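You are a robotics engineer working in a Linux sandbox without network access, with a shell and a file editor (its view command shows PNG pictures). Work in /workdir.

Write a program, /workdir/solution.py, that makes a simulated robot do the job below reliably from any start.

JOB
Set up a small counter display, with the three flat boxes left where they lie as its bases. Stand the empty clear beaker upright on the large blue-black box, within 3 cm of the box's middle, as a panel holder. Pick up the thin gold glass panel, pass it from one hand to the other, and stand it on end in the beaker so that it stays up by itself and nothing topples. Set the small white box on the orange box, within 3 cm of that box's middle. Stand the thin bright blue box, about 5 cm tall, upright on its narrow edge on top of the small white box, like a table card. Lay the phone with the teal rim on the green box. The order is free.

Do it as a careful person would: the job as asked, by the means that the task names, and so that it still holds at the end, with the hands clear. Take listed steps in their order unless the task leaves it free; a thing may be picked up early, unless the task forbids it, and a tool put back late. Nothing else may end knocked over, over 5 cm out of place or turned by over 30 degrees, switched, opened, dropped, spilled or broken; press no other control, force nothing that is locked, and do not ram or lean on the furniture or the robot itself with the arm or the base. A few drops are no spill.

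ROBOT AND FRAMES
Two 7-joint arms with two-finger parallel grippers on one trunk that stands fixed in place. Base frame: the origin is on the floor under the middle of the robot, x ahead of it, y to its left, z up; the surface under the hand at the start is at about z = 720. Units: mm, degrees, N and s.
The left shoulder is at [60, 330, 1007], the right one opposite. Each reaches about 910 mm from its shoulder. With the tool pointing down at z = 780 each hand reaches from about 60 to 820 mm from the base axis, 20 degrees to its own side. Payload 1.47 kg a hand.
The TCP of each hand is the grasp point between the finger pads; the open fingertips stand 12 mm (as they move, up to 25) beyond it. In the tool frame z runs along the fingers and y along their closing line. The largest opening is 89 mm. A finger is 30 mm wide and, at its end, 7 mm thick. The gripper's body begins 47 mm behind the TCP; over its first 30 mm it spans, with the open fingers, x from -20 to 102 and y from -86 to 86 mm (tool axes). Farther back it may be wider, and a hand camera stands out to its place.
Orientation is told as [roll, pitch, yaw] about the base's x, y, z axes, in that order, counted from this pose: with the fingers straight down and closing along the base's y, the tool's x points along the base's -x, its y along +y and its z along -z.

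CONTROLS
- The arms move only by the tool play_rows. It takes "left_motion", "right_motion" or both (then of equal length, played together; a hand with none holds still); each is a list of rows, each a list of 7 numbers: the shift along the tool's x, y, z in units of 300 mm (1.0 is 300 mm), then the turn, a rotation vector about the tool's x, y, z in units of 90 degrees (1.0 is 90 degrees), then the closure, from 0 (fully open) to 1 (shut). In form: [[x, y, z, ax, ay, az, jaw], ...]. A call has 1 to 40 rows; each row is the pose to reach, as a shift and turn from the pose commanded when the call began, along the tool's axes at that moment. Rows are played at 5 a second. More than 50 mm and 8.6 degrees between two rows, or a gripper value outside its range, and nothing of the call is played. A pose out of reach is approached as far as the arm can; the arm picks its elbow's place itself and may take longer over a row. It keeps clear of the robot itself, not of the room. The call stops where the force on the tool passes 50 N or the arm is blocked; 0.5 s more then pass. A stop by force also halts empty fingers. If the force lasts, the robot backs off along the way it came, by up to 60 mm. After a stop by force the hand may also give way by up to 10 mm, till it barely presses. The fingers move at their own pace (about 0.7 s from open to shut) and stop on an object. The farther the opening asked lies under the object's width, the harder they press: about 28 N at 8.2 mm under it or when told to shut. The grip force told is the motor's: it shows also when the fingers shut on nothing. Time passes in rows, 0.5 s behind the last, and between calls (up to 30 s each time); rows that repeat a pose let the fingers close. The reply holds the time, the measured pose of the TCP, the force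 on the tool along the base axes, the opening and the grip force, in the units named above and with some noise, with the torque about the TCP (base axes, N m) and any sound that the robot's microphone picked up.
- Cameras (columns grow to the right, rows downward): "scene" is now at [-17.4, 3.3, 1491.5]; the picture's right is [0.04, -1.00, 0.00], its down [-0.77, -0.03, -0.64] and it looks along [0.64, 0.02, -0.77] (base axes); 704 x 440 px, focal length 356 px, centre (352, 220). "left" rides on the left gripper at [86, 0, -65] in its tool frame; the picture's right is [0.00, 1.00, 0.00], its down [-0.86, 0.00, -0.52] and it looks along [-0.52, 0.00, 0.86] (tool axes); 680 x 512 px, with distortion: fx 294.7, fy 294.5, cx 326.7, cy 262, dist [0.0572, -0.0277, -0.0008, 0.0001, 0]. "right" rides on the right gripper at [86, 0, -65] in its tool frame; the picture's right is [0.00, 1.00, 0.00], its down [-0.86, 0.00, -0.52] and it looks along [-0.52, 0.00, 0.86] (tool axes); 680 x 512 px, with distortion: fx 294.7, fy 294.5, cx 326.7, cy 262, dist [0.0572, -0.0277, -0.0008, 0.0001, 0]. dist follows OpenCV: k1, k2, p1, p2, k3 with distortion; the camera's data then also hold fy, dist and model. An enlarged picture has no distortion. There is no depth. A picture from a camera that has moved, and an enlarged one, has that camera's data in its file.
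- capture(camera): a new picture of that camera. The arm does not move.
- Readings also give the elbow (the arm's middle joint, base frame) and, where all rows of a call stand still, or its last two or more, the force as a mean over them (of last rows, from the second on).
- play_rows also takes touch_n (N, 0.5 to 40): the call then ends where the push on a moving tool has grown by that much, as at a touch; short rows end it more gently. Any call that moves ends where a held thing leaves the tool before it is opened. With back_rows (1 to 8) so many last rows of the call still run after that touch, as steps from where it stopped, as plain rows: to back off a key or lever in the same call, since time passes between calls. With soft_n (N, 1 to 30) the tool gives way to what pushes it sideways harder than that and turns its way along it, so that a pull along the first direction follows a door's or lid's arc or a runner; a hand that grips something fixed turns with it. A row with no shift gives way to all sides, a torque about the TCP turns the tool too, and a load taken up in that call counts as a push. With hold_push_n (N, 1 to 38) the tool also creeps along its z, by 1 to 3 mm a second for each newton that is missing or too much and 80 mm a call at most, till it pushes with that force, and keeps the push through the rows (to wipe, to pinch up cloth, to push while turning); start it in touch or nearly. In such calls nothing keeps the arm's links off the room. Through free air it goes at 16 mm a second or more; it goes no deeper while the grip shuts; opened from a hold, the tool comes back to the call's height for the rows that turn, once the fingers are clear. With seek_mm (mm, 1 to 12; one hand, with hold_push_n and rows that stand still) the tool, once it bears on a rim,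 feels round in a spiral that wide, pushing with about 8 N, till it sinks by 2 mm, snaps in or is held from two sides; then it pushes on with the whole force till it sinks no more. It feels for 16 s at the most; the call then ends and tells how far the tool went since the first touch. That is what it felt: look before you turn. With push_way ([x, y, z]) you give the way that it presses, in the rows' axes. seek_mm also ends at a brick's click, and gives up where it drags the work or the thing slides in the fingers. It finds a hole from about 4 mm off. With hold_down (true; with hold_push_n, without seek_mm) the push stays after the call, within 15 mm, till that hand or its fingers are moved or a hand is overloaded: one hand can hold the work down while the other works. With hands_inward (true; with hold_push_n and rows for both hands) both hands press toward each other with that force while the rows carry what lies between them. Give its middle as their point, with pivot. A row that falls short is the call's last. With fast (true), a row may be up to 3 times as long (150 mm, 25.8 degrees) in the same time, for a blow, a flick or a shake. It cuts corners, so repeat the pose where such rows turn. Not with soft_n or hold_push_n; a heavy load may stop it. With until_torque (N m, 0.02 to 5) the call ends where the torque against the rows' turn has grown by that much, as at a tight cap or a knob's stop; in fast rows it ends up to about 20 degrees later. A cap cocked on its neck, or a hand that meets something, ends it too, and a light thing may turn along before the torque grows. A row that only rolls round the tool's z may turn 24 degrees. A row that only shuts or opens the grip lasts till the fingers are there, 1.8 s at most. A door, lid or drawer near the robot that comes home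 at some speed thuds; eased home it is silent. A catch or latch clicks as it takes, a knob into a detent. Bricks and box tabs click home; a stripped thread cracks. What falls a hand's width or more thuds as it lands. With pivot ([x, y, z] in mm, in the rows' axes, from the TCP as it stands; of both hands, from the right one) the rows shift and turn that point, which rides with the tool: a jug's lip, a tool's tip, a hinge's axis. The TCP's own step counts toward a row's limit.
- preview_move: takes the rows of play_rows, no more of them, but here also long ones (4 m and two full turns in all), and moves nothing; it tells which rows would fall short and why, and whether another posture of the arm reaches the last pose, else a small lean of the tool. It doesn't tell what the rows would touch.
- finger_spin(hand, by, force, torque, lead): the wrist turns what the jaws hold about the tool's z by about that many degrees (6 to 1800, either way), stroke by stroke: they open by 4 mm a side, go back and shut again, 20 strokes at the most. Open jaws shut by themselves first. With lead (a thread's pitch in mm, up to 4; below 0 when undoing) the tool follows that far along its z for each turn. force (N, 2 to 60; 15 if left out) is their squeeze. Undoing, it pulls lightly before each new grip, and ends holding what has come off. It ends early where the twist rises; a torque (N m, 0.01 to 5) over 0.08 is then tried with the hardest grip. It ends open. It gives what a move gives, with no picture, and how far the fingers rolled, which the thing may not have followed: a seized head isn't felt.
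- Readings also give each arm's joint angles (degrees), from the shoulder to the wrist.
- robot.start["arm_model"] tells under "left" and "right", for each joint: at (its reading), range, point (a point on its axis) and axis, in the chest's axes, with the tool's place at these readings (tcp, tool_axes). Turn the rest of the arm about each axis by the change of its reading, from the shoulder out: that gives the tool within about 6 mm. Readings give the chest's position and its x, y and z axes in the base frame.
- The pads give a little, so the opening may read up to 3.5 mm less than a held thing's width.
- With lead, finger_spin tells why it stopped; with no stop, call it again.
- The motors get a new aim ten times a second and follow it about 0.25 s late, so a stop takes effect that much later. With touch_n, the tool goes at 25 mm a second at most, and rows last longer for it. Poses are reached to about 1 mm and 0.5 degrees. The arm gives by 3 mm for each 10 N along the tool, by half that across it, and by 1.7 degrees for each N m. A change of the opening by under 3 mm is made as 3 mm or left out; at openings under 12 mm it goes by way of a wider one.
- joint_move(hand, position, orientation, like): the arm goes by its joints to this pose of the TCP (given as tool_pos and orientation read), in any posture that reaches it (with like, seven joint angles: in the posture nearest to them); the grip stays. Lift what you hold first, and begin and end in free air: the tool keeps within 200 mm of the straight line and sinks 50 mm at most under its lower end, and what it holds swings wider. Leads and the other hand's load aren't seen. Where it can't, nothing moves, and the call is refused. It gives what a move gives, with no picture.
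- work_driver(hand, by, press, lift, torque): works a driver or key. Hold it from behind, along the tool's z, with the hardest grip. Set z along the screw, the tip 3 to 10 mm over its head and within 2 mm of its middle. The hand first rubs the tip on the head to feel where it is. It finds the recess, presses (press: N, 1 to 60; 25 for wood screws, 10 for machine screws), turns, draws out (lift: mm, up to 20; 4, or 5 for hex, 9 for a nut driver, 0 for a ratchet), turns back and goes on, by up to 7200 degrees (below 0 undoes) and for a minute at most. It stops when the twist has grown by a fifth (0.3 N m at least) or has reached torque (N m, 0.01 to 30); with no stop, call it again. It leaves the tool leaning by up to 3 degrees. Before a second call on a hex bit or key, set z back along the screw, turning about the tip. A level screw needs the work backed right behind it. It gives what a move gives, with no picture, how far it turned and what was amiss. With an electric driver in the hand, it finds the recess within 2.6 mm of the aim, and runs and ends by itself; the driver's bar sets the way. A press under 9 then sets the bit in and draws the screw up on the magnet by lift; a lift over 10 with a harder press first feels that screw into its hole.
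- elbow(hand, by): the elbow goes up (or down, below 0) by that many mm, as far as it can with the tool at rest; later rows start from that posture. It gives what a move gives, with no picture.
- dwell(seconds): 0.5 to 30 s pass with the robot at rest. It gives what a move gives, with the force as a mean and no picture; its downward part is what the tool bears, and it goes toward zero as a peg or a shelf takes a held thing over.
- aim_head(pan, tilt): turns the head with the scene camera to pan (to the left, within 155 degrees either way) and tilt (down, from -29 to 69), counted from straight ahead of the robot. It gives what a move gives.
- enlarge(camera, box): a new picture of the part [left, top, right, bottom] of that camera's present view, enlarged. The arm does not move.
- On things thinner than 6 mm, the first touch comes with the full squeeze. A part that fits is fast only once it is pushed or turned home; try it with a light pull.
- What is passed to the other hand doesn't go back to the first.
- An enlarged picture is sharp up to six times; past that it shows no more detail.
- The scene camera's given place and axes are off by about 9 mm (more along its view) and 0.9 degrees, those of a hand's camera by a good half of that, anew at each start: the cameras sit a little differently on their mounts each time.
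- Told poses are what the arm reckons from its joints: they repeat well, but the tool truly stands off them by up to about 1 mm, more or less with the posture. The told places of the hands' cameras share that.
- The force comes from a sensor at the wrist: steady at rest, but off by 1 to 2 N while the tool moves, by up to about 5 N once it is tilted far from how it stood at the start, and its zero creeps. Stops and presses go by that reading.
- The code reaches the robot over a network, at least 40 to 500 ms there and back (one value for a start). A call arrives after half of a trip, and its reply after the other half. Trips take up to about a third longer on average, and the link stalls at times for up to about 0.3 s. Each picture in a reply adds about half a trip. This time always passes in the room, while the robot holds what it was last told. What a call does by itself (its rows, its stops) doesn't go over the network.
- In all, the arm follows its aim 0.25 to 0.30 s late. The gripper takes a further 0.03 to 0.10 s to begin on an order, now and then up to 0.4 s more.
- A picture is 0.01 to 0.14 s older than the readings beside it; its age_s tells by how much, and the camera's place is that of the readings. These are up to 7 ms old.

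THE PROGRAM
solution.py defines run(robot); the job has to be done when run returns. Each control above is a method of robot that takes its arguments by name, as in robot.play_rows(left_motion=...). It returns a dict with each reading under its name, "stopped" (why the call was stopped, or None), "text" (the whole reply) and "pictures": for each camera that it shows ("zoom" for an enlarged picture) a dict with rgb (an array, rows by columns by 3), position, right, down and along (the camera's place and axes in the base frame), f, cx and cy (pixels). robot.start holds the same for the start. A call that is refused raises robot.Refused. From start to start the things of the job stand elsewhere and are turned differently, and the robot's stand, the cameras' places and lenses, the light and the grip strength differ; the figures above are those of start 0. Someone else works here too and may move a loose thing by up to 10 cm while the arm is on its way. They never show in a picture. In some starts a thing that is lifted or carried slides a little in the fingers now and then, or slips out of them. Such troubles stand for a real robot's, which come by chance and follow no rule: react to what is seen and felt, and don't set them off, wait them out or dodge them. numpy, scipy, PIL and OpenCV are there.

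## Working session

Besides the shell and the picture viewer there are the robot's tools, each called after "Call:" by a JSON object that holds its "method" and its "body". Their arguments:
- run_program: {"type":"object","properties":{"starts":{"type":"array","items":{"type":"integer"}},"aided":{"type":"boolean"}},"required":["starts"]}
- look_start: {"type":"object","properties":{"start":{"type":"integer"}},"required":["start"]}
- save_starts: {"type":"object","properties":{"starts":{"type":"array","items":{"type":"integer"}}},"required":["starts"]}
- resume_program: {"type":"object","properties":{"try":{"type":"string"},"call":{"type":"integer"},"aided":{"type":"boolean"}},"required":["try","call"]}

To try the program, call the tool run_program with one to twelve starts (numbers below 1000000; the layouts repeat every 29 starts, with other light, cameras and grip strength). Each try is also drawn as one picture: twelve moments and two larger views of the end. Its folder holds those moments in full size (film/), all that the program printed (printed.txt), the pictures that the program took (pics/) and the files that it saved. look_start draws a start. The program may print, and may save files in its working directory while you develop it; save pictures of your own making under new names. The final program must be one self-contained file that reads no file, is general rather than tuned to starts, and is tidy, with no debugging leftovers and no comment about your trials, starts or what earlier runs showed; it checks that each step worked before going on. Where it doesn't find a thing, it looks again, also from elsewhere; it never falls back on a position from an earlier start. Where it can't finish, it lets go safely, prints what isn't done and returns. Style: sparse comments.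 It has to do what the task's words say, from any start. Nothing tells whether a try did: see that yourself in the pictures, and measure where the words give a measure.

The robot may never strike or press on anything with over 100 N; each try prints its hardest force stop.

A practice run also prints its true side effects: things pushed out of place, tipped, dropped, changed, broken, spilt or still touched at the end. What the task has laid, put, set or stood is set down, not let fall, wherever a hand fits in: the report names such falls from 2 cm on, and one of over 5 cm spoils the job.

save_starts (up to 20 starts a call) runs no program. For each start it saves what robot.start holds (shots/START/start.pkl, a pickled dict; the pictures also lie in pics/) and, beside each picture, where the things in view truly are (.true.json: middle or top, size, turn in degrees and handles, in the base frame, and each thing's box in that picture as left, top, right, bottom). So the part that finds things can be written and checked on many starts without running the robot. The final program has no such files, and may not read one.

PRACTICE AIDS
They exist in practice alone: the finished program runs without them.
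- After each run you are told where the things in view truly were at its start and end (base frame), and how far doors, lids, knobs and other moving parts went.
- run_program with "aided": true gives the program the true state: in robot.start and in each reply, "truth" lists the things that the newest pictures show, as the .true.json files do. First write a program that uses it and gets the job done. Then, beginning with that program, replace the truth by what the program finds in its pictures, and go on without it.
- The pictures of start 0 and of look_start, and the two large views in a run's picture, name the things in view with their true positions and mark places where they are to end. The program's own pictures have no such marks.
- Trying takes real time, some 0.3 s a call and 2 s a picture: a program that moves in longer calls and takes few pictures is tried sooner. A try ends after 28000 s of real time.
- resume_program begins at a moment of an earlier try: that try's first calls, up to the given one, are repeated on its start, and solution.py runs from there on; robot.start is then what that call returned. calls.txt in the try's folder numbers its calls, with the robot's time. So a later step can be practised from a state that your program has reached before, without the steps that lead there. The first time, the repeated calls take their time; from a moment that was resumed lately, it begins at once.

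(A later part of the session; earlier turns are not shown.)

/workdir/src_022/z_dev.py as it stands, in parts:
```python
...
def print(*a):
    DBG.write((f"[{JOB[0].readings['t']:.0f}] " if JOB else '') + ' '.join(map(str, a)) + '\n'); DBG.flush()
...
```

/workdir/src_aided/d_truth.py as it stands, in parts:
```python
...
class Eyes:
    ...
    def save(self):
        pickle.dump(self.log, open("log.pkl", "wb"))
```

Call:
{"method": "run_program", "body": {"starts": [200,201,202,203,204,205,206,207,208,209,210,211]}}

```text
start 200: the program ran to its end; ended at 277 s after 137 calls; force stops 0; side effects: none; picture: runs/022_start200/film.png
truly, at the start (base frame, mm): clear water beaker middle [540.0, -150.0, 778.0], turned 90.0 degrees; screen box middle [484.0, 6.0, 737.0], turned 135.0 degrees; gold glass back middle [780.0, -50.0, 816.0], turned 90.0 degrees; wipes box middle [720.0, 127.0, 733.0], turned -169.0 degrees; back cover box middle [510.0, 264.0, 732.0], turned 39.0 degrees; blue flux box middle [681.0, 335.0, 745.0], turned -84.0 degrees; teal phone middle [642.0, 59.0, 724.0], turned 1.0 degrees; battery box middle [540.0, -394.0, 731.0], turned 57.0 degrees
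truly, at the end (base frame, mm): clear water beaker middle [485.0, 7.0, 813.0], turned 45.0 degrees; screen box middle [484.0, 6.0, 737.0], turned 135.0 degrees; gold glass back middle [484.0, 6.0, 857.0], turned -144.0 degrees; wipes box middle [510.0, 265.0, 758.0], turned 39.0 degrees; back cover box middle [510.0, 264.0, 732.0], turned 39.0 degrees; blue flux box middle [510.0, 265.0, 796.0], turned -140.0 degrees; teal phone middle [543.0, -393.0, 746.0], turned 57.0 degrees; battery box middle [540.0, -394.0, 731.0], turned 57.0 degrees; red phone middle [550.0, 600.0, 724.0], turned 90.0 degrees
truly, parts that move: new phone battery pull tab turns from -9 (shut) to 180 (open) degrees: -9 at the start, -9 to -9 on the way, -9 at the end; ports drawer slides from 0 (shut) to 105 (open) mm: 0 at the start, 0 to 0 on the way, 0 at the end; charge key slides from 0 (shut) to 2 (open) mm: -0 at the start, -0 to -0 on the way, -0 at the end; alcohol pump dish slides from 0 (shut) to 4 (open) mm: -0 at the start, -0 to -0 on the way, -0 at the end; flat phone battery lead turns from -10 (shut) to 170 (open) degrees: -0.1 at the start, -0.1 to -0.1 on the way, -0.1 at the end; swivel cap turns from 0 (shut) to 360 (open) degrees: 0 at the start, 0 to 0 on the way, 0 at the end; brackets drawer slides from 0 (shut) to 105 (open) mm: 0 at the start, 0 to 0 on the way, 0 at the end; scrap drawer slides from 0 (shut) to 105 (open) mm: 0 at the start, 0 to 0 on the way, 0 at the end

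start 201: the program ran to its end; ended at 323 s after 141 calls; force stops 0; side effects: none; picture: runs/022_start201/film.png
truly, at the start (base frame, mm): clear water beaker middle [540.0, -200.0, 778.0], turned 90.0 degrees; screen box middle [504.0, -7.0, 737.0], turned -14.0 degrees; gold glass back middle [780.0, -100.0, 816.0], turned 90.0 degrees; wipes box middle [773.0, 187.0, 733.0], turned 9.0 degrees; back cover box middle [495.0, 222.0, 732.0], turned -23.0 degrees; blue flux box middle [669.0, 323.0, 745.0], turned -47.0 degrees; teal phone middle [639.0, 73.0, 724.0], turned -11.0 degrees; battery box middle [495.0, -420.0, 731.0], turned 65.0 degrees; cotton bud pot middle [780.0, -100.0, 767.0], turned 90.0 degrees
truly, at the end (base frame, mm): clear water beaker middle [504.0, -6.0, 813.0], turned 74.0 degrees; screen box middle [504.0, -7.0, 737.0], turned -14.0 degrees; gold glass back middle [505.0, -6.0, 857.0], turned -15.0 degrees; wipes box middle [494.0, 223.0, 758.0], turned -113.0 degrees; back cover box middle [495.0, 222.0, 732.0], turned -23.0 degrees; blue flux box middle [494.0, 222.0, 796.0], turned -113.0 degrees; teal phone middle [492.0, -420.0, 746.0], turned 65.0 degrees; battery box middle [495.0, -420.0, 731.0], turned 65.0 degrees; red phone middle [550.0, 550.0, 724.0], turned 90.0 degrees
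truly, parts that move: new phone battery pull tab turns from -9 (shut) to 180 (open) degrees: -9 at the start, -9 to -9 on the way, -9 at the end; ports drawer slides from 0 (shut) to 105 (open) mm: 0 at the start, 0 to 0 on the way, 0 at the end; brackets drawer slides from 0 (shut) to 105 (open) mm: 0 at the start, 0 to 0 on the way, 0 at the end; alcohol pump dish slides from 0 (shut) to 4 (open) mm: -0 at the start, -0 to -0 on the way, -0 at the end; charge key slides from 0 (shut) to 2 (open) mm: -0 at the start, -0 to -0 on the way, -0 at the end; new phone battery lead turns from -10 (shut) to 170 (open) degrees: -0.1 at the start, -0.1 to -0.1 on the way, -0.1 at the end; scrap drawer slides from 0 (shut) to 105 (open) mm: 0 at the start, 0 to 0 on the way, 0 at the end; cameras drawer slides from 0 (shut) to 105 (open) mm: 0 at the start, 0 to 0 on the way, 0 at the end

start 202: the program ran to its end; ended at 320 s after 142 calls; force stops 0; side effects: none; picture: runs/022_start202/film.png
truly, at the start (base frame, mm): clear water beaker middle [490.0, -200.0, 778.0], turned 90.0 degrees; screen box middle [479.0, -58.0, 737.0], turned 97.0 degrees; gold glass back middle [730.0, -100.0, 816.0], turned 90.0 degrees; wipes box middle [650.0, 190.0, 733.0], turned 90.0 degrees; back cover box middle [513.0, 217.0, 732.0], turned -97.0 degrees; blue flux box middle [658.0, 345.0, 745.0], turned 108.0 degrees; teal phone middle [756.0, 67.0, 724.0], turned 148.0 degrees; battery box middle [492.0, -353.0, 731.0], turned 109.0 degrees
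truly, at the end (base frame, mm): clear water beaker middle [478.0, -58.0, 813.0], turned 8.0 degrees; screen box middle [479.0, -58.0, 737.0], turned 97.0 degrees; gold glass back middle [478.0, -58.0, 857.0], turned -47.0 degrees; wipes box middle [513.0, 218.0, 758.0], turned 83.0 degrees; back cover box middle [513.0, 217.0, 732.0], turned -97.0 degrees; blue flux box middle [514.0, 219.0, 796.0], turned -8.0 degrees; teal phone middle [493.0, -351.0, 746.0], turned -55.0 degrees; battery box middle [492.0, -353.0, 731.0], turned 109.0 degrees; red phone middle [500.0, 550.0, 724.0], turned 90.0 degrees
truly, parts that move: new phone battery pull tab turns from -9 (shut) to 180 (open) degrees: -9 at the start, -9 to -9 on the way, -9 at the end; ports drawer slides from 0 (shut) to 105 (open) mm: 0 at the start, 0 to 0 on the way, 0 at the end; brackets drawer slides from 0 (shut) to 105 (open) mm: 0 at the start, 0 to 0 on the way, 0 at the end; scrap drawer slides from 0 (shut) to 105 (open) mm: 0 at the start, 0 to 0 on the way, 0 at the end; new phone battery lead turns from -10 (shut) to 170 (open) degrees: -0.1 at the start, -0.1 to -0.1 on the way, -0.1 at the end; alcohol pump dish slides from 0 (shut) to 4 (open) mm: -0 at the start, -0 to -0 on the way, -0 at the end; cameras drawer slides from 0 (shut) to 105 (open) mm: 0 at the start, 0 to 0 on the way, 0 at the end; trays drawer slides from 0 (shut) to 105 (open) mm: 0 at the start, 0 to 0 on the way, 0 at the end

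start 203: the program ran to its end; ended at 428 s after 205 calls; force stops 0; side effects: none; picture: runs/022_start203/film.png
truly, at the start (base frame, mm): clear water beaker middle [490.0, -150.0, 778.0], turned 90.0 degrees; screen box middle [503.0, 10.0, 737.0], turned -29.0 degrees; gold glass back middle [730.0, -50.0, 816.0], turned 90.0 degrees; wipes box middle [650.0, 269.0, 733.0], turned -74.0 degrees; back cover box middle [433.0, 334.0, 732.0], turned 25.0 degrees; blue flux box middle [604.0, 388.0, 745.0], turned -52.0 degrees; teal phone middle [735.0, 63.0, 724.0], turned -99.0 degrees; battery box middle [514.0, -360.0, 731.0], turned 20.0 degrees
truly, at the end (base frame, mm): clear water beaker middle [506.0, 12.0, 813.0], turned 106.0 degrees; screen box middle [503.0, 10.0, 737.0], turned -29.0 degrees; gold glass back middle [507.0, 13.0, 857.0], turned 44.0 degrees; wipes box middle [433.0, 335.0, 758.0], turned -65.0 degrees; back cover box middle [433.0, 334.0, 732.0], turned 25.0 degrees; blue flux box middle [432.0, 337.0, 796.0], turned -65.0 degrees; teal phone middle [514.0, -359.0, 746.0], turned -160.0 degrees; battery box middle [514.0, -360.0, 731.0], turned 20.0 degrees; red phone middle [500.0, 600.0, 724.0], turned 90.0 degrees; charge key middle [666.0, -575.0, 742.0], slid to -0.0 (shut 0.0, open 2.0)
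truly, parts that move: charge key slides from 0 (shut) to 2 (open) mm: -0 at the start, -0 to -0 on the way, -0 at the end; new phone battery pull tab turns from -9 (shut) to 180 (open) degrees: -9 at the start, -9 to -9 on the way, -9 at the end; ports drawer slides from 0 (shut) to 105 (open) mm: 0 at the start, 0 to 0 on the way, 0 at the end; brackets drawer slides from 0 (shut) to 105 (open) mm: 0 at the start, 0 to 0 on the way, 0 at the end; new phone battery lead turns from -10 (shut) to 170 (open) degrees: -0.1 at the start, -0.1 to -0.1 on the way, -0.1 at the end; alcohol pump dish slides from 0 (shut) to 4 (open) mm: -0 at the start, -0 to -0 on the way, -0 at the end; flat phone battery lead turns from -10 (shut) to 170 (open) degrees: -0.1 at the start, -0.1 to -0.1 on the way, -0.1 at the end; scrap drawer slides from 0 (shut) to 105 (open) mm: 0 at the start, 0 to 0 on the way, 0 at the end
Setback: the blue box slipped out of the left hand

start 204: the program ran to its end; ended at 290 s after 132 calls; force stops 0; side effects: none; picture: runs/022_start204/film.png
truly, at the start (base frame, mm): clear water beaker middle [490.0, -100.0, 778.0], turned 90.0 degrees; screen box middle [427.0, 106.0, 737.0], turned -126.0 degrees; gold glass back middle [730.0, 0.0, 816.0], turned 90.0 degrees; wipes box middle [693.0, 253.0, 733.0], turned -42.0 degrees; back cover box middle [548.0, 354.0, 732.0], turned -168.0 degrees; blue flux box middle [752.0, 438.0, 745.0], turned -22.0 degrees; teal phone middle [701.0, 114.0, 724.0], turned -76.0 degrees; battery box middle [475.0, -327.0, 731.0], turned -143.0 degrees
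truly, at the end (base frame, mm): clear water beaker middle [427.0, 102.0, 813.0], turned -111.0 degrees; screen box middle [427.0, 106.0, 737.0], turned -126.0 degrees; gold glass back middle [428.0, 102.0, 857.0], turned -132.0 degrees; wipes box middle [547.0, 354.0, 758.0], turned 12.0 degrees; back cover box middle [548.0, 354.0, 732.0], turned -168.0 degrees; blue flux box middle [548.0, 356.0, 796.0], turned 12.0 degrees; teal phone middle [477.0, -325.0, 746.0], turned -158.0 degrees; battery box middle [475.0, -327.0, 731.0], turned -143.0 degrees; red phone middle [500.0, 650.0, 724.0], turned 90.0 degrees; charge key middle [666.0, -525.0, 742.0], slid to -0.0 (shut 0.0, open 2.0)
truly, parts that move: charge key slides from 0 (shut) to 2 (open) mm: -0 at the start, -0 to -0 on the way, -0 at the end; new phone battery pull tab turns from -9 (shut) to 180 (open) degrees: -9 at the start, -9 to -9 on the way, -9 at the end; ports drawer slides from 0 (shut) to 105 (open) mm: 0 at the start, 0 to 0 on the way, 0 at the end; new phone battery lead turns from -10 (shut) to 170 (open) degrees: -0.1 at the start, -0.1 to -0.1 on the way, -0.1 at the end; alcohol pump dish slides from 0 (shut) to 4 (open) mm: -0 at the start, -0 to -0 on the way, -0 at the end; flat phone battery lead turns from -10 (shut) to 170 (open) degrees: -0.1 at the start, -0.1 to -0.1 on the way, -0.1 at the end; old phone battery pull tab turns from -9 (shut) to 180 (open) degrees: -9 at the start, -9 to -9 on the way, -9 at the end; brackets drawer slides from 0 (shut) to 105 (open) mm: 0 at the start, 0 to 0 on the way, 0 at the end

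start 205: the program ran to its end; ended at 284 s after 136 calls; force stops 0; side effects: none; picture: runs/022_start205/film.png
truly, at the start (base frame, mm): clear water beaker middle [540.0, -150.0, 778.0], turned 90.0 degrees; screen box middle [506.0, 92.0, 737.0], turned -5.0 degrees; gold glass back middle [780.0, -50.0, 816.0], turned 90.0 degrees; wipes box middle [703.0, 278.0, 733.0], turned 86.0 degrees; back cover box middle [466.0, 325.0, 732.0], turned -9.0 degrees; blue flux box middle [694.0, 353.0, 745.0], turned 140.0 degrees; teal phone middle [734.0, 124.0, 724.0], turned -70.0 degrees; battery box middle [484.0, -303.0, 731.0], turned -132.0 degrees
truly, at the end (base frame, mm): clear water beaker middle [508.0, 92.0, 813.0], turned 84.0 degrees; screen box middle [506.0, 92.0, 737.0], turned -5.0 degrees; gold glass back middle [508.0, 91.0, 857.0], turned 23.0 degrees; wipes box middle [464.0, 326.0, 758.0], turned 171.0 degrees; back cover box middle [466.0, 325.0, 732.0], turned -9.0 degrees; blue flux box middle [466.0, 326.0, 796.0], turned 82.0 degrees; teal phone middle [486.0, -304.0, 746.0], turned -131.0 degrees; battery box middle [484.0, -303.0, 731.0], turned -132.0 degrees; red phone middle [550.0, 600.0, 724.0], turned 90.0 degrees
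truly, parts that move: new phone battery pull tab turns from -9 (shut) to 180 (open) degrees: -9 at the start, -9 to -9 on the way, -9 at the end; ports drawer slides from 0 (shut) to 105 (open) mm: 0 at the start, 0 to 0 on the way, 0 at the end; charge key slides from 0 (shut) to 2 (open) mm: -0 at the start, -0 to -0 on the way, -0 at the end; alcohol pump dish slides from 0 (shut) to 4 (open) mm: -0 at the start, -0 to -0 on the way, -0 at the end; flat phone battery lead turns from -10 (shut) to 170 (open) degrees: -0.1 at the start, -0.1 to -0.1 on the way, -0.1 at the end; brackets drawer slides from 0 (shut) to 105 (open) mm: 0 at the start, 0 to 0 on the way, 0 at the end; scrap drawer slides from 0 (shut) to 105 (open) mm: 0 at the start, 0 to 0 on the way, 0 at the end; new phone battery lead turns from -10 (shut) to 170 (open) degrees: -0.1 at the start, -0.1 to -0.1 on the way, -0.1 at the end

start 206: the program ran to its end; ended at 278 s after 132 calls; force stops 0; side effects: none; picture: runs/022_start206/film.png
truly, at the start (base frame, mm): clear water beaker middle [390.0, -200.0, 778.0], turned 90.0 degrees; screen box middle [315.0, 63.0, 737.0], turned -15.0 degrees; gold glass back middle [630.0, -100.0, 816.0], turned 90.0 degrees; wipes box middle [574.0, 235.0, 733.0], turned 143.0 degrees; back cover box middle [395.0, 284.0, 732.0], turned 145.0 degrees; blue flux box middle [623.0, 334.0, 745.0], turned 104.0 degrees; teal phone middle [684.0, 136.0, 724.0], turned 178.0 degrees; battery box middle [436.0, -374.0, 731.0], turned -124.0 degrees; cotton bud pot middle [630.0, -100.0, 767.0], turned 90.0 degrees
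truly, at the end (base frame, mm): clear water beaker middle [315.0, 62.0, 813.0], turned 90.0 degrees; screen box middle [315.0, 63.0, 737.0], turned -15.0 degrees; gold glass back middle [315.0, 61.0, 857.0], turned -114.0 degrees; wipes box middle [393.0, 284.0, 758.0], turned 145.0 degrees; back cover box middle [395.0, 284.0, 732.0], turned 145.0 degrees; blue flux box middle [394.0, 283.0, 796.0], turned 55.0 degrees; teal phone middle [438.0, -378.0, 746.0], turned -125.0 degrees; battery box middle [436.0, -374.0, 731.0], turned -124.0 degrees; red phone middle [400.0, 550.0, 724.0], turned 90.0 degrees; charge key middle [566.0, -625.0, 742.0], slid to -0.0 (shut 0.0, open 2.0); battery charger middle [605.0, -580.0, 732.0], turned -90.0 degrees; blue circuit board middle [590.0, 610.0, 721.0], turned 102.0 degrees; gold phone middle [605.0, -350.0, 723.0], turned -180.0 degrees
truly, parts that move: charge key slides from 0 (shut) to 2 (open) mm: -0 at the start, -0 to -0 on the way, -0 at the end; new phone battery pull tab turns from -9 (shut) to 180 (open) degrees: -9 at the start, -9 to -9 on the way, -9 at the end; ports drawer slides from 0 (shut) to 105 (open) mm: 0 at the start, 0 to 0 on the way, 0 at the end; brackets drawer slides from 0 (shut) to 105 (open) mm: 0 at the start, 0 to 0 on the way, 0 at the end; scrap drawer slides from 0 (shut) to 105 (open) mm: 0 at the start, 0 to 0 on the way, 0 at the end; new phone battery lead turns from -10 (shut) to 170 (open) degrees: -0.1 at the start, -0.1 to -0.1 on the way, -0.1 at the end; cameras drawer slides from 0 (shut) to 105 (open) mm: 0 at the start, 0 to 0 on the way, 0 at the end; alcohol pump dish slides from 0 (shut) to 4 (open) mm: -0 at the start, -0 to -0 on the way, -0 at the end

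start 207: the program ran to its end; ended at 298 s after 154 calls; force stops 0; side effects: none; picture: runs/022_start207/film.png
truly, at the start (base frame, mm): clear water beaker middle [490.0, -150.0, 778.0], turned 90.0 degrees; screen box middle [495.0, 16.0, 737.0], turned 153.0 degrees; gold glass back middle [730.0, -50.0, 816.0], turned 90.0 degrees; wipes box middle [748.0, 209.0, 733.0], turned 161.0 degrees; back cover box middle [526.0, 301.0, 732.0], turned -28.0 degrees; blue flux box middle [753.0, 341.0, 745.0], turned -108.0 degrees; teal phone middle [704.0, 78.0, 724.0], turned 112.0 degrees; battery box middle [518.0, -399.0, 731.0], turned -113.0 degrees
truly, at the end (base frame, mm): clear water beaker middle [495.0, 18.0, 813.0], turned 108.0 degrees; screen box middle [495.0, 16.0, 737.0], turned 153.0 degrees; gold glass back middle [495.0, 18.0, 857.0], turned -36.0 degrees; wipes box middle [528.0, 304.0, 758.0], turned 62.0 degrees; back cover box middle [526.0, 301.0, 732.0], turned -28.0 degrees; blue flux box middle [528.0, 304.0, 796.0], turned 152.0 degrees; teal phone middle [518.0, -399.0, 746.0], turned 67.0 degrees; battery box middle [518.0, -399.0, 731.0], turned -113.0 degrees; red phone middle [500.0, 600.0, 724.0], turned 90.0 degrees; charge key middle [666.0, -575.0, 742.0], slid to -0.0 (shut 0.0, open 2.0)
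truly, parts that move: charge key slides from 0 (shut) to 2 (open) mm: -0 at the start, -0 to -0 on the way, -0 at the end; new phone battery pull tab turns from -9 (shut) to 180 (open) degrees: -9 at the start, -9 to -9 on the way, -9 at the end; ports drawer slides from 0 (shut) to 105 (open) mm: 0 at the start, 0 to 0 on the way, 0 at the end; brackets drawer slides from 0 (shut) to 105 (open) mm: 0 at the start, 0 to 0 on the way, 0 at the end; new phone battery lead turns from -10 (shut) to 170 (open) degrees: -0.1 at the start, -0.1 to -0.1 on the way, -0.1 at the end; alcohol pump dish slides from 0 (shut) to 4 (open) mm: -0 at the start, -0 to -0 on the way, -0 at the end; flat phone battery lead turns from -10 (shut) to 170 (open) degrees: -0.1 at the start, -0.1 to -0.1 on the way, -0.1 at the end; old phone battery pull tab turns from -9 (shut) to 180 (open) degrees: -9 at the start, -9 to -9 on the way, -9 at the end

start 208: the program ran to its end; ended at 261 s after 136 calls; force stops 0; side effects: none; picture: runs/022_start208/film.png
truly, at the start (base frame, mm): clear water beaker middle [540.0, -150.0, 778.0], turned 90.0 degrees; screen box middle [498.0, 2.0, 737.0], turned 59.0 degrees; gold glass back middle [780.0, -50.0, 816.0], turned 90.0 degrees; wipes box middle [651.0, 281.0, 733.0], turned 6.0 degrees; back cover box middle [522.0, 327.0, 732.0], turned -143.0 degrees; blue flux box middle [703.0, 373.0, 745.0], turned -66.0 degrees; teal phone middle [619.0, 168.0, 724.0], turned 92.0 degrees; battery box middle [487.0, -316.0, 731.0], turned -61.0 degrees; cotton bud pot middle [780.0, -50.0, 767.0], turned 90.0 degrees; black circuit board middle [750.0, -165.0, 721.0], turned 82.0 degrees
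truly, at the end (base frame, mm): clear water beaker middle [500.0, 0.0, 813.0], turned 149.0 degrees; screen box middle [498.0, 2.0, 737.0], turned 59.0 degrees; gold glass back middle [500.0, 0.0, 857.0], turned 69.0 degrees; wipes box middle [522.0, 327.0, 758.0], turned 37.0 degrees; back cover box middle [522.0, 327.0, 732.0], turned -143.0 degrees; blue flux box middle [523.0, 328.0, 796.0], turned 37.0 degrees; teal phone middle [486.0, -319.0, 746.0], turned -61.0 degrees; battery box middle [487.0, -316.0, 731.0], turned -61.0 degrees; red phone middle [550.0, 600.0, 724.0], turned 90.0 degrees
truly, parts that move: new phone battery pull tab turns from -9 (shut) to 180 (open) degrees: -9 at the start, -9 to -9 on the way, -9 at the end; ports drawer slides from 0 (shut) to 105 (open) mm: 0 at the start, 0 to 0 on the way, 0 at the end; charge key slides from 0 (shut) to 2 (open) mm: -0 at the start, -0 to -0 on the way, -0 at the end; alcohol pump dish slides from 0 (shut) to 4 (open) mm: -0 at the start, -0 to -0 on the way, -0 at the end; flat phone battery lead turns from -10 (shut) to 170 (open) degrees: -0.1 at the start, -0.1 to -0.1 on the way, -0.1 at the end; brackets drawer slides from 0 (shut) to 105 (open) mm: 0 at the start, 0 to 0 on the way, 0 at the end; scrap drawer slides from 0 (shut) to 105 (open) mm: 0 at the start, 0 to 0 on the way, 0 at the end; cameras drawer slides from 0 (shut) to 105 (open) mm: 0 at the start, 0 to 0 on the way, 0 at the end

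start 209: the program ran to its end; ended at 331 s after 140 calls; force stops 0; side effects: none; picture: runs/022_start209/film.png
truly, at the start (base frame, mm): clear water beaker middle [540.0, -100.0, 778.0], turned 90.0 degrees; screen box middle [552.0, 125.0, 737.0], turned -89.0 degrees; gold glass back middle [780.0, 0.0, 816.0], turned 90.0 degrees; wipes box middle [805.0, 322.0, 733.0], turned 152.0 degrees; back cover box middle [591.0, 407.0, 732.0], turned -158.0 degrees; blue flux box middle [735.0, 448.0, 745.0], turned 82.0 degrees; teal phone middle [733.0, 172.0, 724.0], turned 36.0 degrees; battery box middle [488.0, -236.0, 731.0], turned -150.0 degrees
truly, at the end (base frame, mm): clear water beaker middle [552.0, 127.0, 813.0], turned 0.0 degrees; screen box middle [552.0, 125.0, 737.0], turned -90.0 degrees; gold glass back middle [551.0, 126.0, 857.0], turned -121.0 degrees; wipes box middle [593.0, 408.0, 758.0], turned -158.0 degrees; back cover box middle [591.0, 407.0, 732.0], turned -158.0 degrees; blue flux box middle [593.0, 408.0, 796.0], turned 21.0 degrees; teal phone middle [487.0, -234.0, 746.0], turned 31.0 degrees; battery box middle [488.0, -236.0, 731.0], turned -150.0 degrees; red phone middle [550.0, 650.0, 724.0], turned 90.0 degrees
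truly, parts that move: new phone battery pull tab turns from -9 (shut) to 180 (open) degrees: -9 at the start, -9 to -9 on the way, -9 at the end; charge key slides from 0 (shut) to 2 (open) mm: -0 at the start, -0 to -0 on the way, -0 at the end; alcohol pump dish slides from 0 (shut) to 4 (open) mm: -0 at the start, -0 to -0 on the way, -0 at the end; flat phone battery lead turns from -10 (shut) to 170 (open) degrees: -0.1 at the start, -0.1 to -0.1 on the way, -0.1 at the end; ports drawer slides from 0 (shut) to 105 (open) mm: 0 at the start, 0 to 0 on the way, 0 at the end; brackets drawer slides from 0 (shut) to 105 (open) mm: 0 at the start, 0 to 0 on the way, 0 at the end; scrap drawer slides from 0 (shut) to 105 (open) mm: 0 at the start, 0 to 0 on the way, 0 at the end; new phone battery lead turns from -10 (shut) to 170 (open) degrees: -0.1 at the start, -0.1 to -0.1 on the way, -0.1 at the end

start 210: the program ran to its end; ended at 293 s after 146 calls; force stops 0; side effects: none; picture: runs/022_start210/film.png
truly, at the start (base frame, mm): clear water beaker middle [540.0, -150.0, 778.0], turned 90.0 degrees; screen box middle [573.0, 64.0, 737.0], turned -34.0 degrees; gold glass back middle [780.0, -50.0, 816.0], turned 90.0 degrees; wipes box middle [724.0, 221.0, 733.0], turned -80.0 degrees; back cover box middle [557.0, 361.0, 732.0], turned -174.0 degrees; blue flux box middle [670.0, 397.0, 745.0], turned -27.0 degrees; teal phone middle [809.0, 98.0, 724.0], turned 18.0 degrees; battery box middle [519.0, -333.0, 731.0], turned -171.0 degrees
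truly, at the end (base frame, mm): clear water beaker middle [575.0, 63.0, 813.0], turned 55.0 degrees; screen box middle [573.0, 64.0, 737.0], turned -34.0 degrees; gold glass back middle [575.0, 63.0, 857.0], turned -1.0 degrees; wipes box middle [559.0, 362.0, 758.0], turned 6.0 degrees; back cover box middle [557.0, 361.0, 732.0], turned -174.0 degrees; blue flux box middle [559.0, 360.0, 796.0], turned 6.0 degrees; teal phone middle [521.0, -333.0, 746.0], turned -6.0 degrees; battery box middle [519.0, -333.0, 731.0], turned -171.0 degrees; red phone middle [550.0, 600.0, 724.0], turned 90.0 degrees
truly, parts that move: new phone battery pull tab turns from -9 (shut) to 180 (open) degrees: -9 at the start, -9 to -9 on the way, -9 at the end; ports drawer slides from 0 (shut) to 105 (open) mm: 0 at the start, 0 to 0 on the way, 0 at the end; charge key slides from 0 (shut) to 2 (open) mm: -0 at the start, -0 to -0 on the way, -0 at the end; alcohol pump dish slides from 0 (shut) to 4 (open) mm: -0 at the start, -0 to -0 on the way, -0 at the end; brackets drawer slides from 0 (shut) to 105 (open) mm: 0 at the start, 0 to 0 on the way, 0 at the end; scrap drawer slides from 0 (shut) to 105 (open) mm: 0 at the start, 0 to 0 on the way, 0 at the end; new phone battery lead turns from -10 (shut) to 170 (open) degrees: -0.1 at the start, -0.1 to -0.1 on the way, -0.1 at the end; trays drawer slides from 0 (shut) to 105 (open) mm: 0 at the start, 0 to 0 on the way, 0 at the end

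start 211: the program ran to its end; ended at 300 s after 145 calls; force stops 0; side effects: none; picture: runs/022_start211/film.png
truly, at the start (base frame, mm): clear water beaker middle [540.0, -150.0, 778.0], turned 90.0 degrees; screen box middle [485.0, 97.0, 737.0], turned 49.0 degrees; gold glass back middle [780.0, -50.0, 816.0], turned 90.0 degrees; wipes box middle [713.0, 284.0, 733.0], turned -119.0 degrees; back cover box middle [468.0, 308.0, 732.0], turned 138.0 degrees; blue flux box middle [640.0, 346.0, 745.0], turned 1.0 degrees; teal phone middle [742.0, 93.0, 724.0], turned -14.0 degrees; battery box middle [557.0, -302.0, 731.0], turned -99.0 degrees
truly, at the end (base frame, mm): clear water beaker middle [487.0, 96.0, 813.0], turned 140.0 degrees; screen box middle [485.0, 97.0, 737.0], turned 49.0 degrees; gold glass back middle [488.0, 96.0, 857.0], turned 23.0 degrees; wipes box middle [468.0, 310.0, 758.0], turned -41.0 degrees; back cover box middle [468.0, 308.0, 732.0], turned 138.0 degrees; blue flux box middle [470.0, 311.0, 796.0], turned -131.0 degrees; teal phone middle [560.0, -302.0, 746.0], turned 65.0 degrees; battery box middle [557.0, -302.0, 731.0], turned -99.0 degrees; red phone middle [550.0, 600.0, 724.0], turned 90.0 degrees
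truly, parts that move: new phone battery pull tab turns from -9 (shut) to 180 (open) degrees: -9 at the start, -9 to -9 on the way, -9 at the end; ports drawer slides from 0 (shut) to 105 (open) mm: 0 at the start, 0 to 0 on the way, 0 at the end; charge key slides from 0 (shut) to 2 (open) mm: -0 at the start, -0 to -0 on the way, -0 at the end; alcohol pump dish slides from 0 (shut) to 4 (open) mm: -0 at the start, -0 to -0 on the way, -0 at the end; brackets drawer slides from 0 (shut) to 105 (open) mm: 0 at the start, 0 to 0 on the way, 0 at the end; scrap drawer slides from 0 (shut) to 105 (open) mm: 0 at the start, 0 to 0 on the way, 0 at the end; new phone battery lead turns from -10 (shut) to 170 (open) degrees: -0.1 at the start, -0.1 to -0.1 on the way, -0.1 at the end; heat dial turns from 0 (shut) to 270 (open) degrees: 0 at the start, 0 to 0 on the way, 0 at the end
```

```bash
cd /workdir; ls; ls runs | tail -20; wc -l solution.py; md5sum solution.py
```

```text
base0.py
brief.sh
build.sh
cal.pkl
dbg.txt
ed.py
extra.py
fake.py
fakeall.sh
gm.py
kin0.py
log.pkl
mkinject.py
mosaic.py
o1.txt
o2.txt
order.py
pics
rh.py
rr.py
runs
shots
show.py
solution.py
src
src_014
src_017
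src_018
src_020
src_022
src_aided
start0
stats0.py
t1.py
t2.py
t3.py
t4.py
t5.py
t6.py
t7.py
t8.py
t_b10.py
t_bg.py
t_dbg.py
t_edge.py
t_g.py
t_gone.py
t_lean.py
t_low.py
t_print.py
t_print2.py
t_r6.py
t_refit.py
t_route.py
t_seek.py
t_stand.py
t_top.py
t_top2.py
t_top3.py
t_trk.py
t_trunk.py
tab.py
v
vh.py
021_start23
021_start30
021_start32
021_start33
021_start35
021_start36
021_start37
021_start39
022_start200
022_start201
022_start202
022_start203
022_start204
022_start205
022_start206
022_start207
022_start208
022_start209
022_start210
022_start211
1474 solution.py
b29dfd67c87900b25a825c0bcf4d8406  solution.py
```

```bash
cd /workdir; ls runs/022_start203 runs/022_start203/film; cat runs/022_start203/printed.txt | cut -c1-200 | head -50; cat runs/022_start200/printed.txt | cut -c1-200 | head
```

```text
runs/022_start203:
calls.txt
film
film.png
pics
printed.txt
solution.py

runs/022_start203/film:
00_0s.png
01_28s.png
02_51s.png
03_80s.png
04_104s.png
05_124s.png
06_158s.png
07_192s.png
08_241s.png
09_304s.png
10_360s.png
11_428s.png
Setback: the blue box slipped out of the left hand
```

View /workdir/runs/022_start203/film.png

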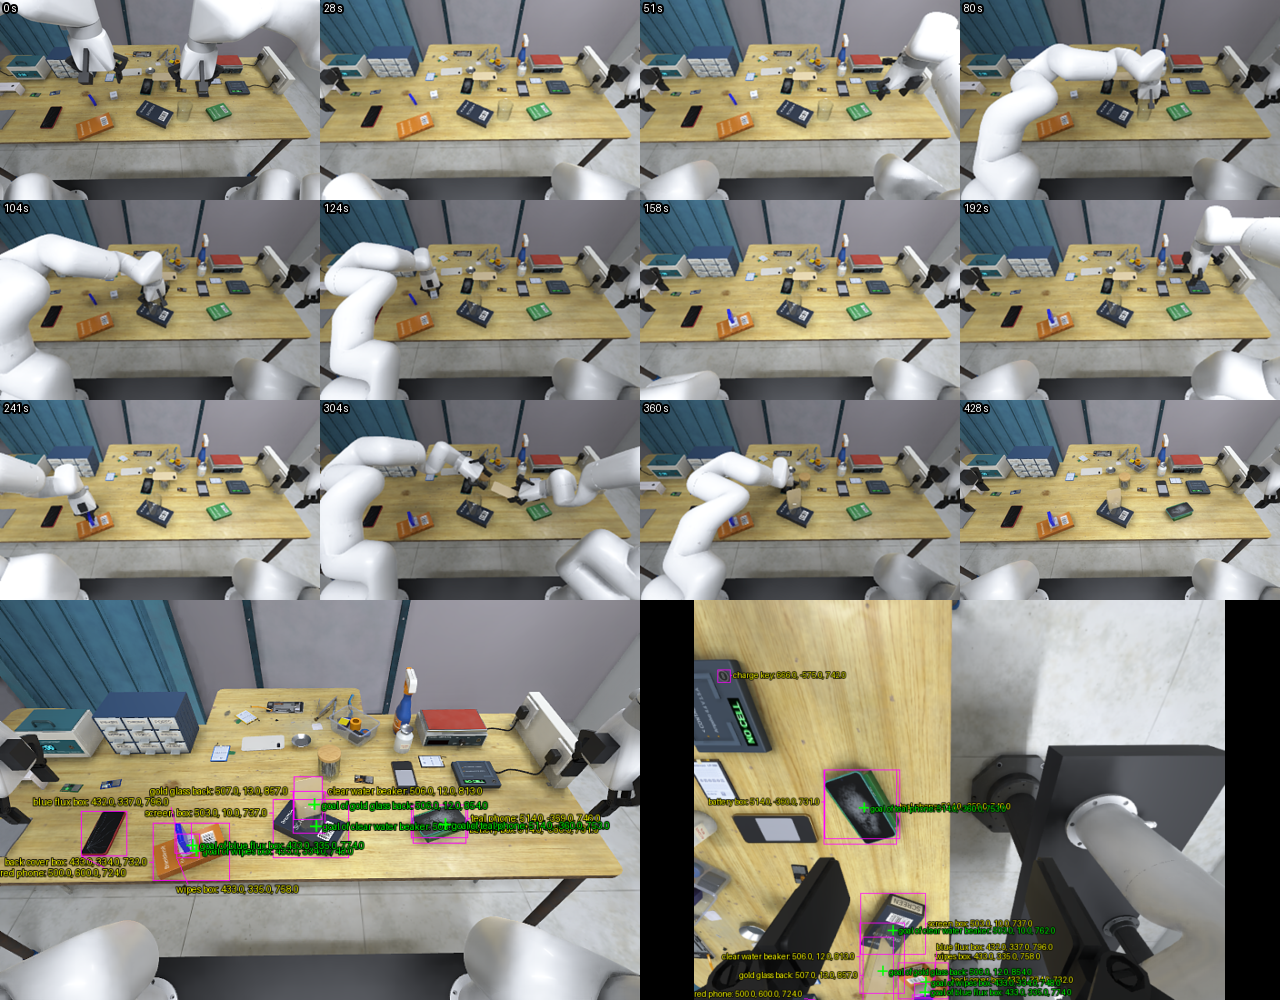

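```bash
cd /workdir; python3 -c "
from PIL import Image
ims=[Image.open('runs/022_start203/film/'+n) for n in ['06_158s.png','07_192s.png','08_241s.png','11_428s.png']]
print([i.size for i in ims])
w,h=ims[0].size
box=(int(w*0.18),int(h*0.42),int(w*0.42),int(h*0.75))
cs=[i.crop(box).resize((600,int(600*(box[3]-box[1])/(box[2]-box[0]))),Image.LANCZOS) for i in ims]
W,H=cs[0].size
o=Image.new('RGB',(2*W,2*H))
for k,c in enumerate(cs): o.paste(c,((k%2)*W,(k//2)*H))
o.save('v/203_blue.png')
"; cut -c1-160 runs/022_start203/calls.txt | sed -n 1,400p | awk 'NR>55 && NR<150'
```

```text
[(640, 400), (640, 400), (640, 400), (640, 400)]
56 123.6 s play_rows
57 125.3 s play_rows
58 127.9 s play_rows
59 128.1 s capture
60 130.9 s play_rows
61 133.1 s play_rows
62 135.2 s play_rows
63 137.0 s play_rows
64 137.2 s capture
65 139.9 s play_rows
66 140.1 s capture
67 141.9 s play_rows
68 144.6 s play_rows
69 144.8 s capture
70 147.5 s play_rows
71 149.2 s play_rows
72 151.5 s play_rows
73 153.2 s play_rows
74 154.9 s play_rows
75 157.9 s play_rows
76 159.2 s joint_move
77 159.4 s enlarge
78 159.7 s enlarge
79 160.0 s capture
80 160.3 s capture
81 164.4 s play_rows
82 164.6 s capture
83 168.5 s play_rows
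84 168.7 s capture
85 172.6 s play_rows
86 172.8 s capture
87 176.7 s play_rows
88 176.9 s capture
89 182.4 s play_rows
90 186.5 s play_rows
91 188.0 s elbow
92 189.6 s joint_move
93 192.1 s play_rows
94 192.2 s capture
95 196.2 s play_rows
96 196.3 s capture
97 200.0 s play_rows
98 200.3 s capture
99 204.2 s play_rows
100 204.4 s capture
101 210.1 s play_rows
102 214.0 s play_rows
103 215.5 s elbow
104 217.0 s joint_move
105 217.2 s enlarge
106 217.4 s enlarge
107 226.8 s play_rows
108 227.0 s capture
109 228.7 s play_rows
110 231.4 s play_rows
111 231.6 s capture
112 234.2 s play_rows
113 236.0 s play_rows
114 237.7 s play_rows
115 237.9 s capture
116 240.8 s play_rows
117 243.1 s play_rows
118 245.2 s play_rows
119 246.9 s play_rows
120 247.2 s capture
121 256.1 s play_rows
122 261.9 s play_rows
123 263.4 s play_rows
124 263.6 s capture
125 265.3 s play_rows
126 267.4 s play_rows
127 269.1 s play_rows
128 270.8 s play_rows
129 273.4 s play_rows
130 278.9 s play_rows
131 281.3 s play_rows
132 281.5 s enlarge
133 281.8 s capture
134 282.1 s capture
135 288.7 s play_rows
136 291.0 s play_rows
137 295.2 s play_rows
138 301.0 s play_rows
139 303.3 s play_rows
140 303.5 s enlarge
141 304.0 s capture
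142 304.4 s capture
143 306.4 s play_rows
144 308.7 s play_rows
145 311.2 s play_rows
146 313.0 s play_rows
147 314.5 s play_rows
148 320.3 s play_rows
149 322.3 s elbow
```

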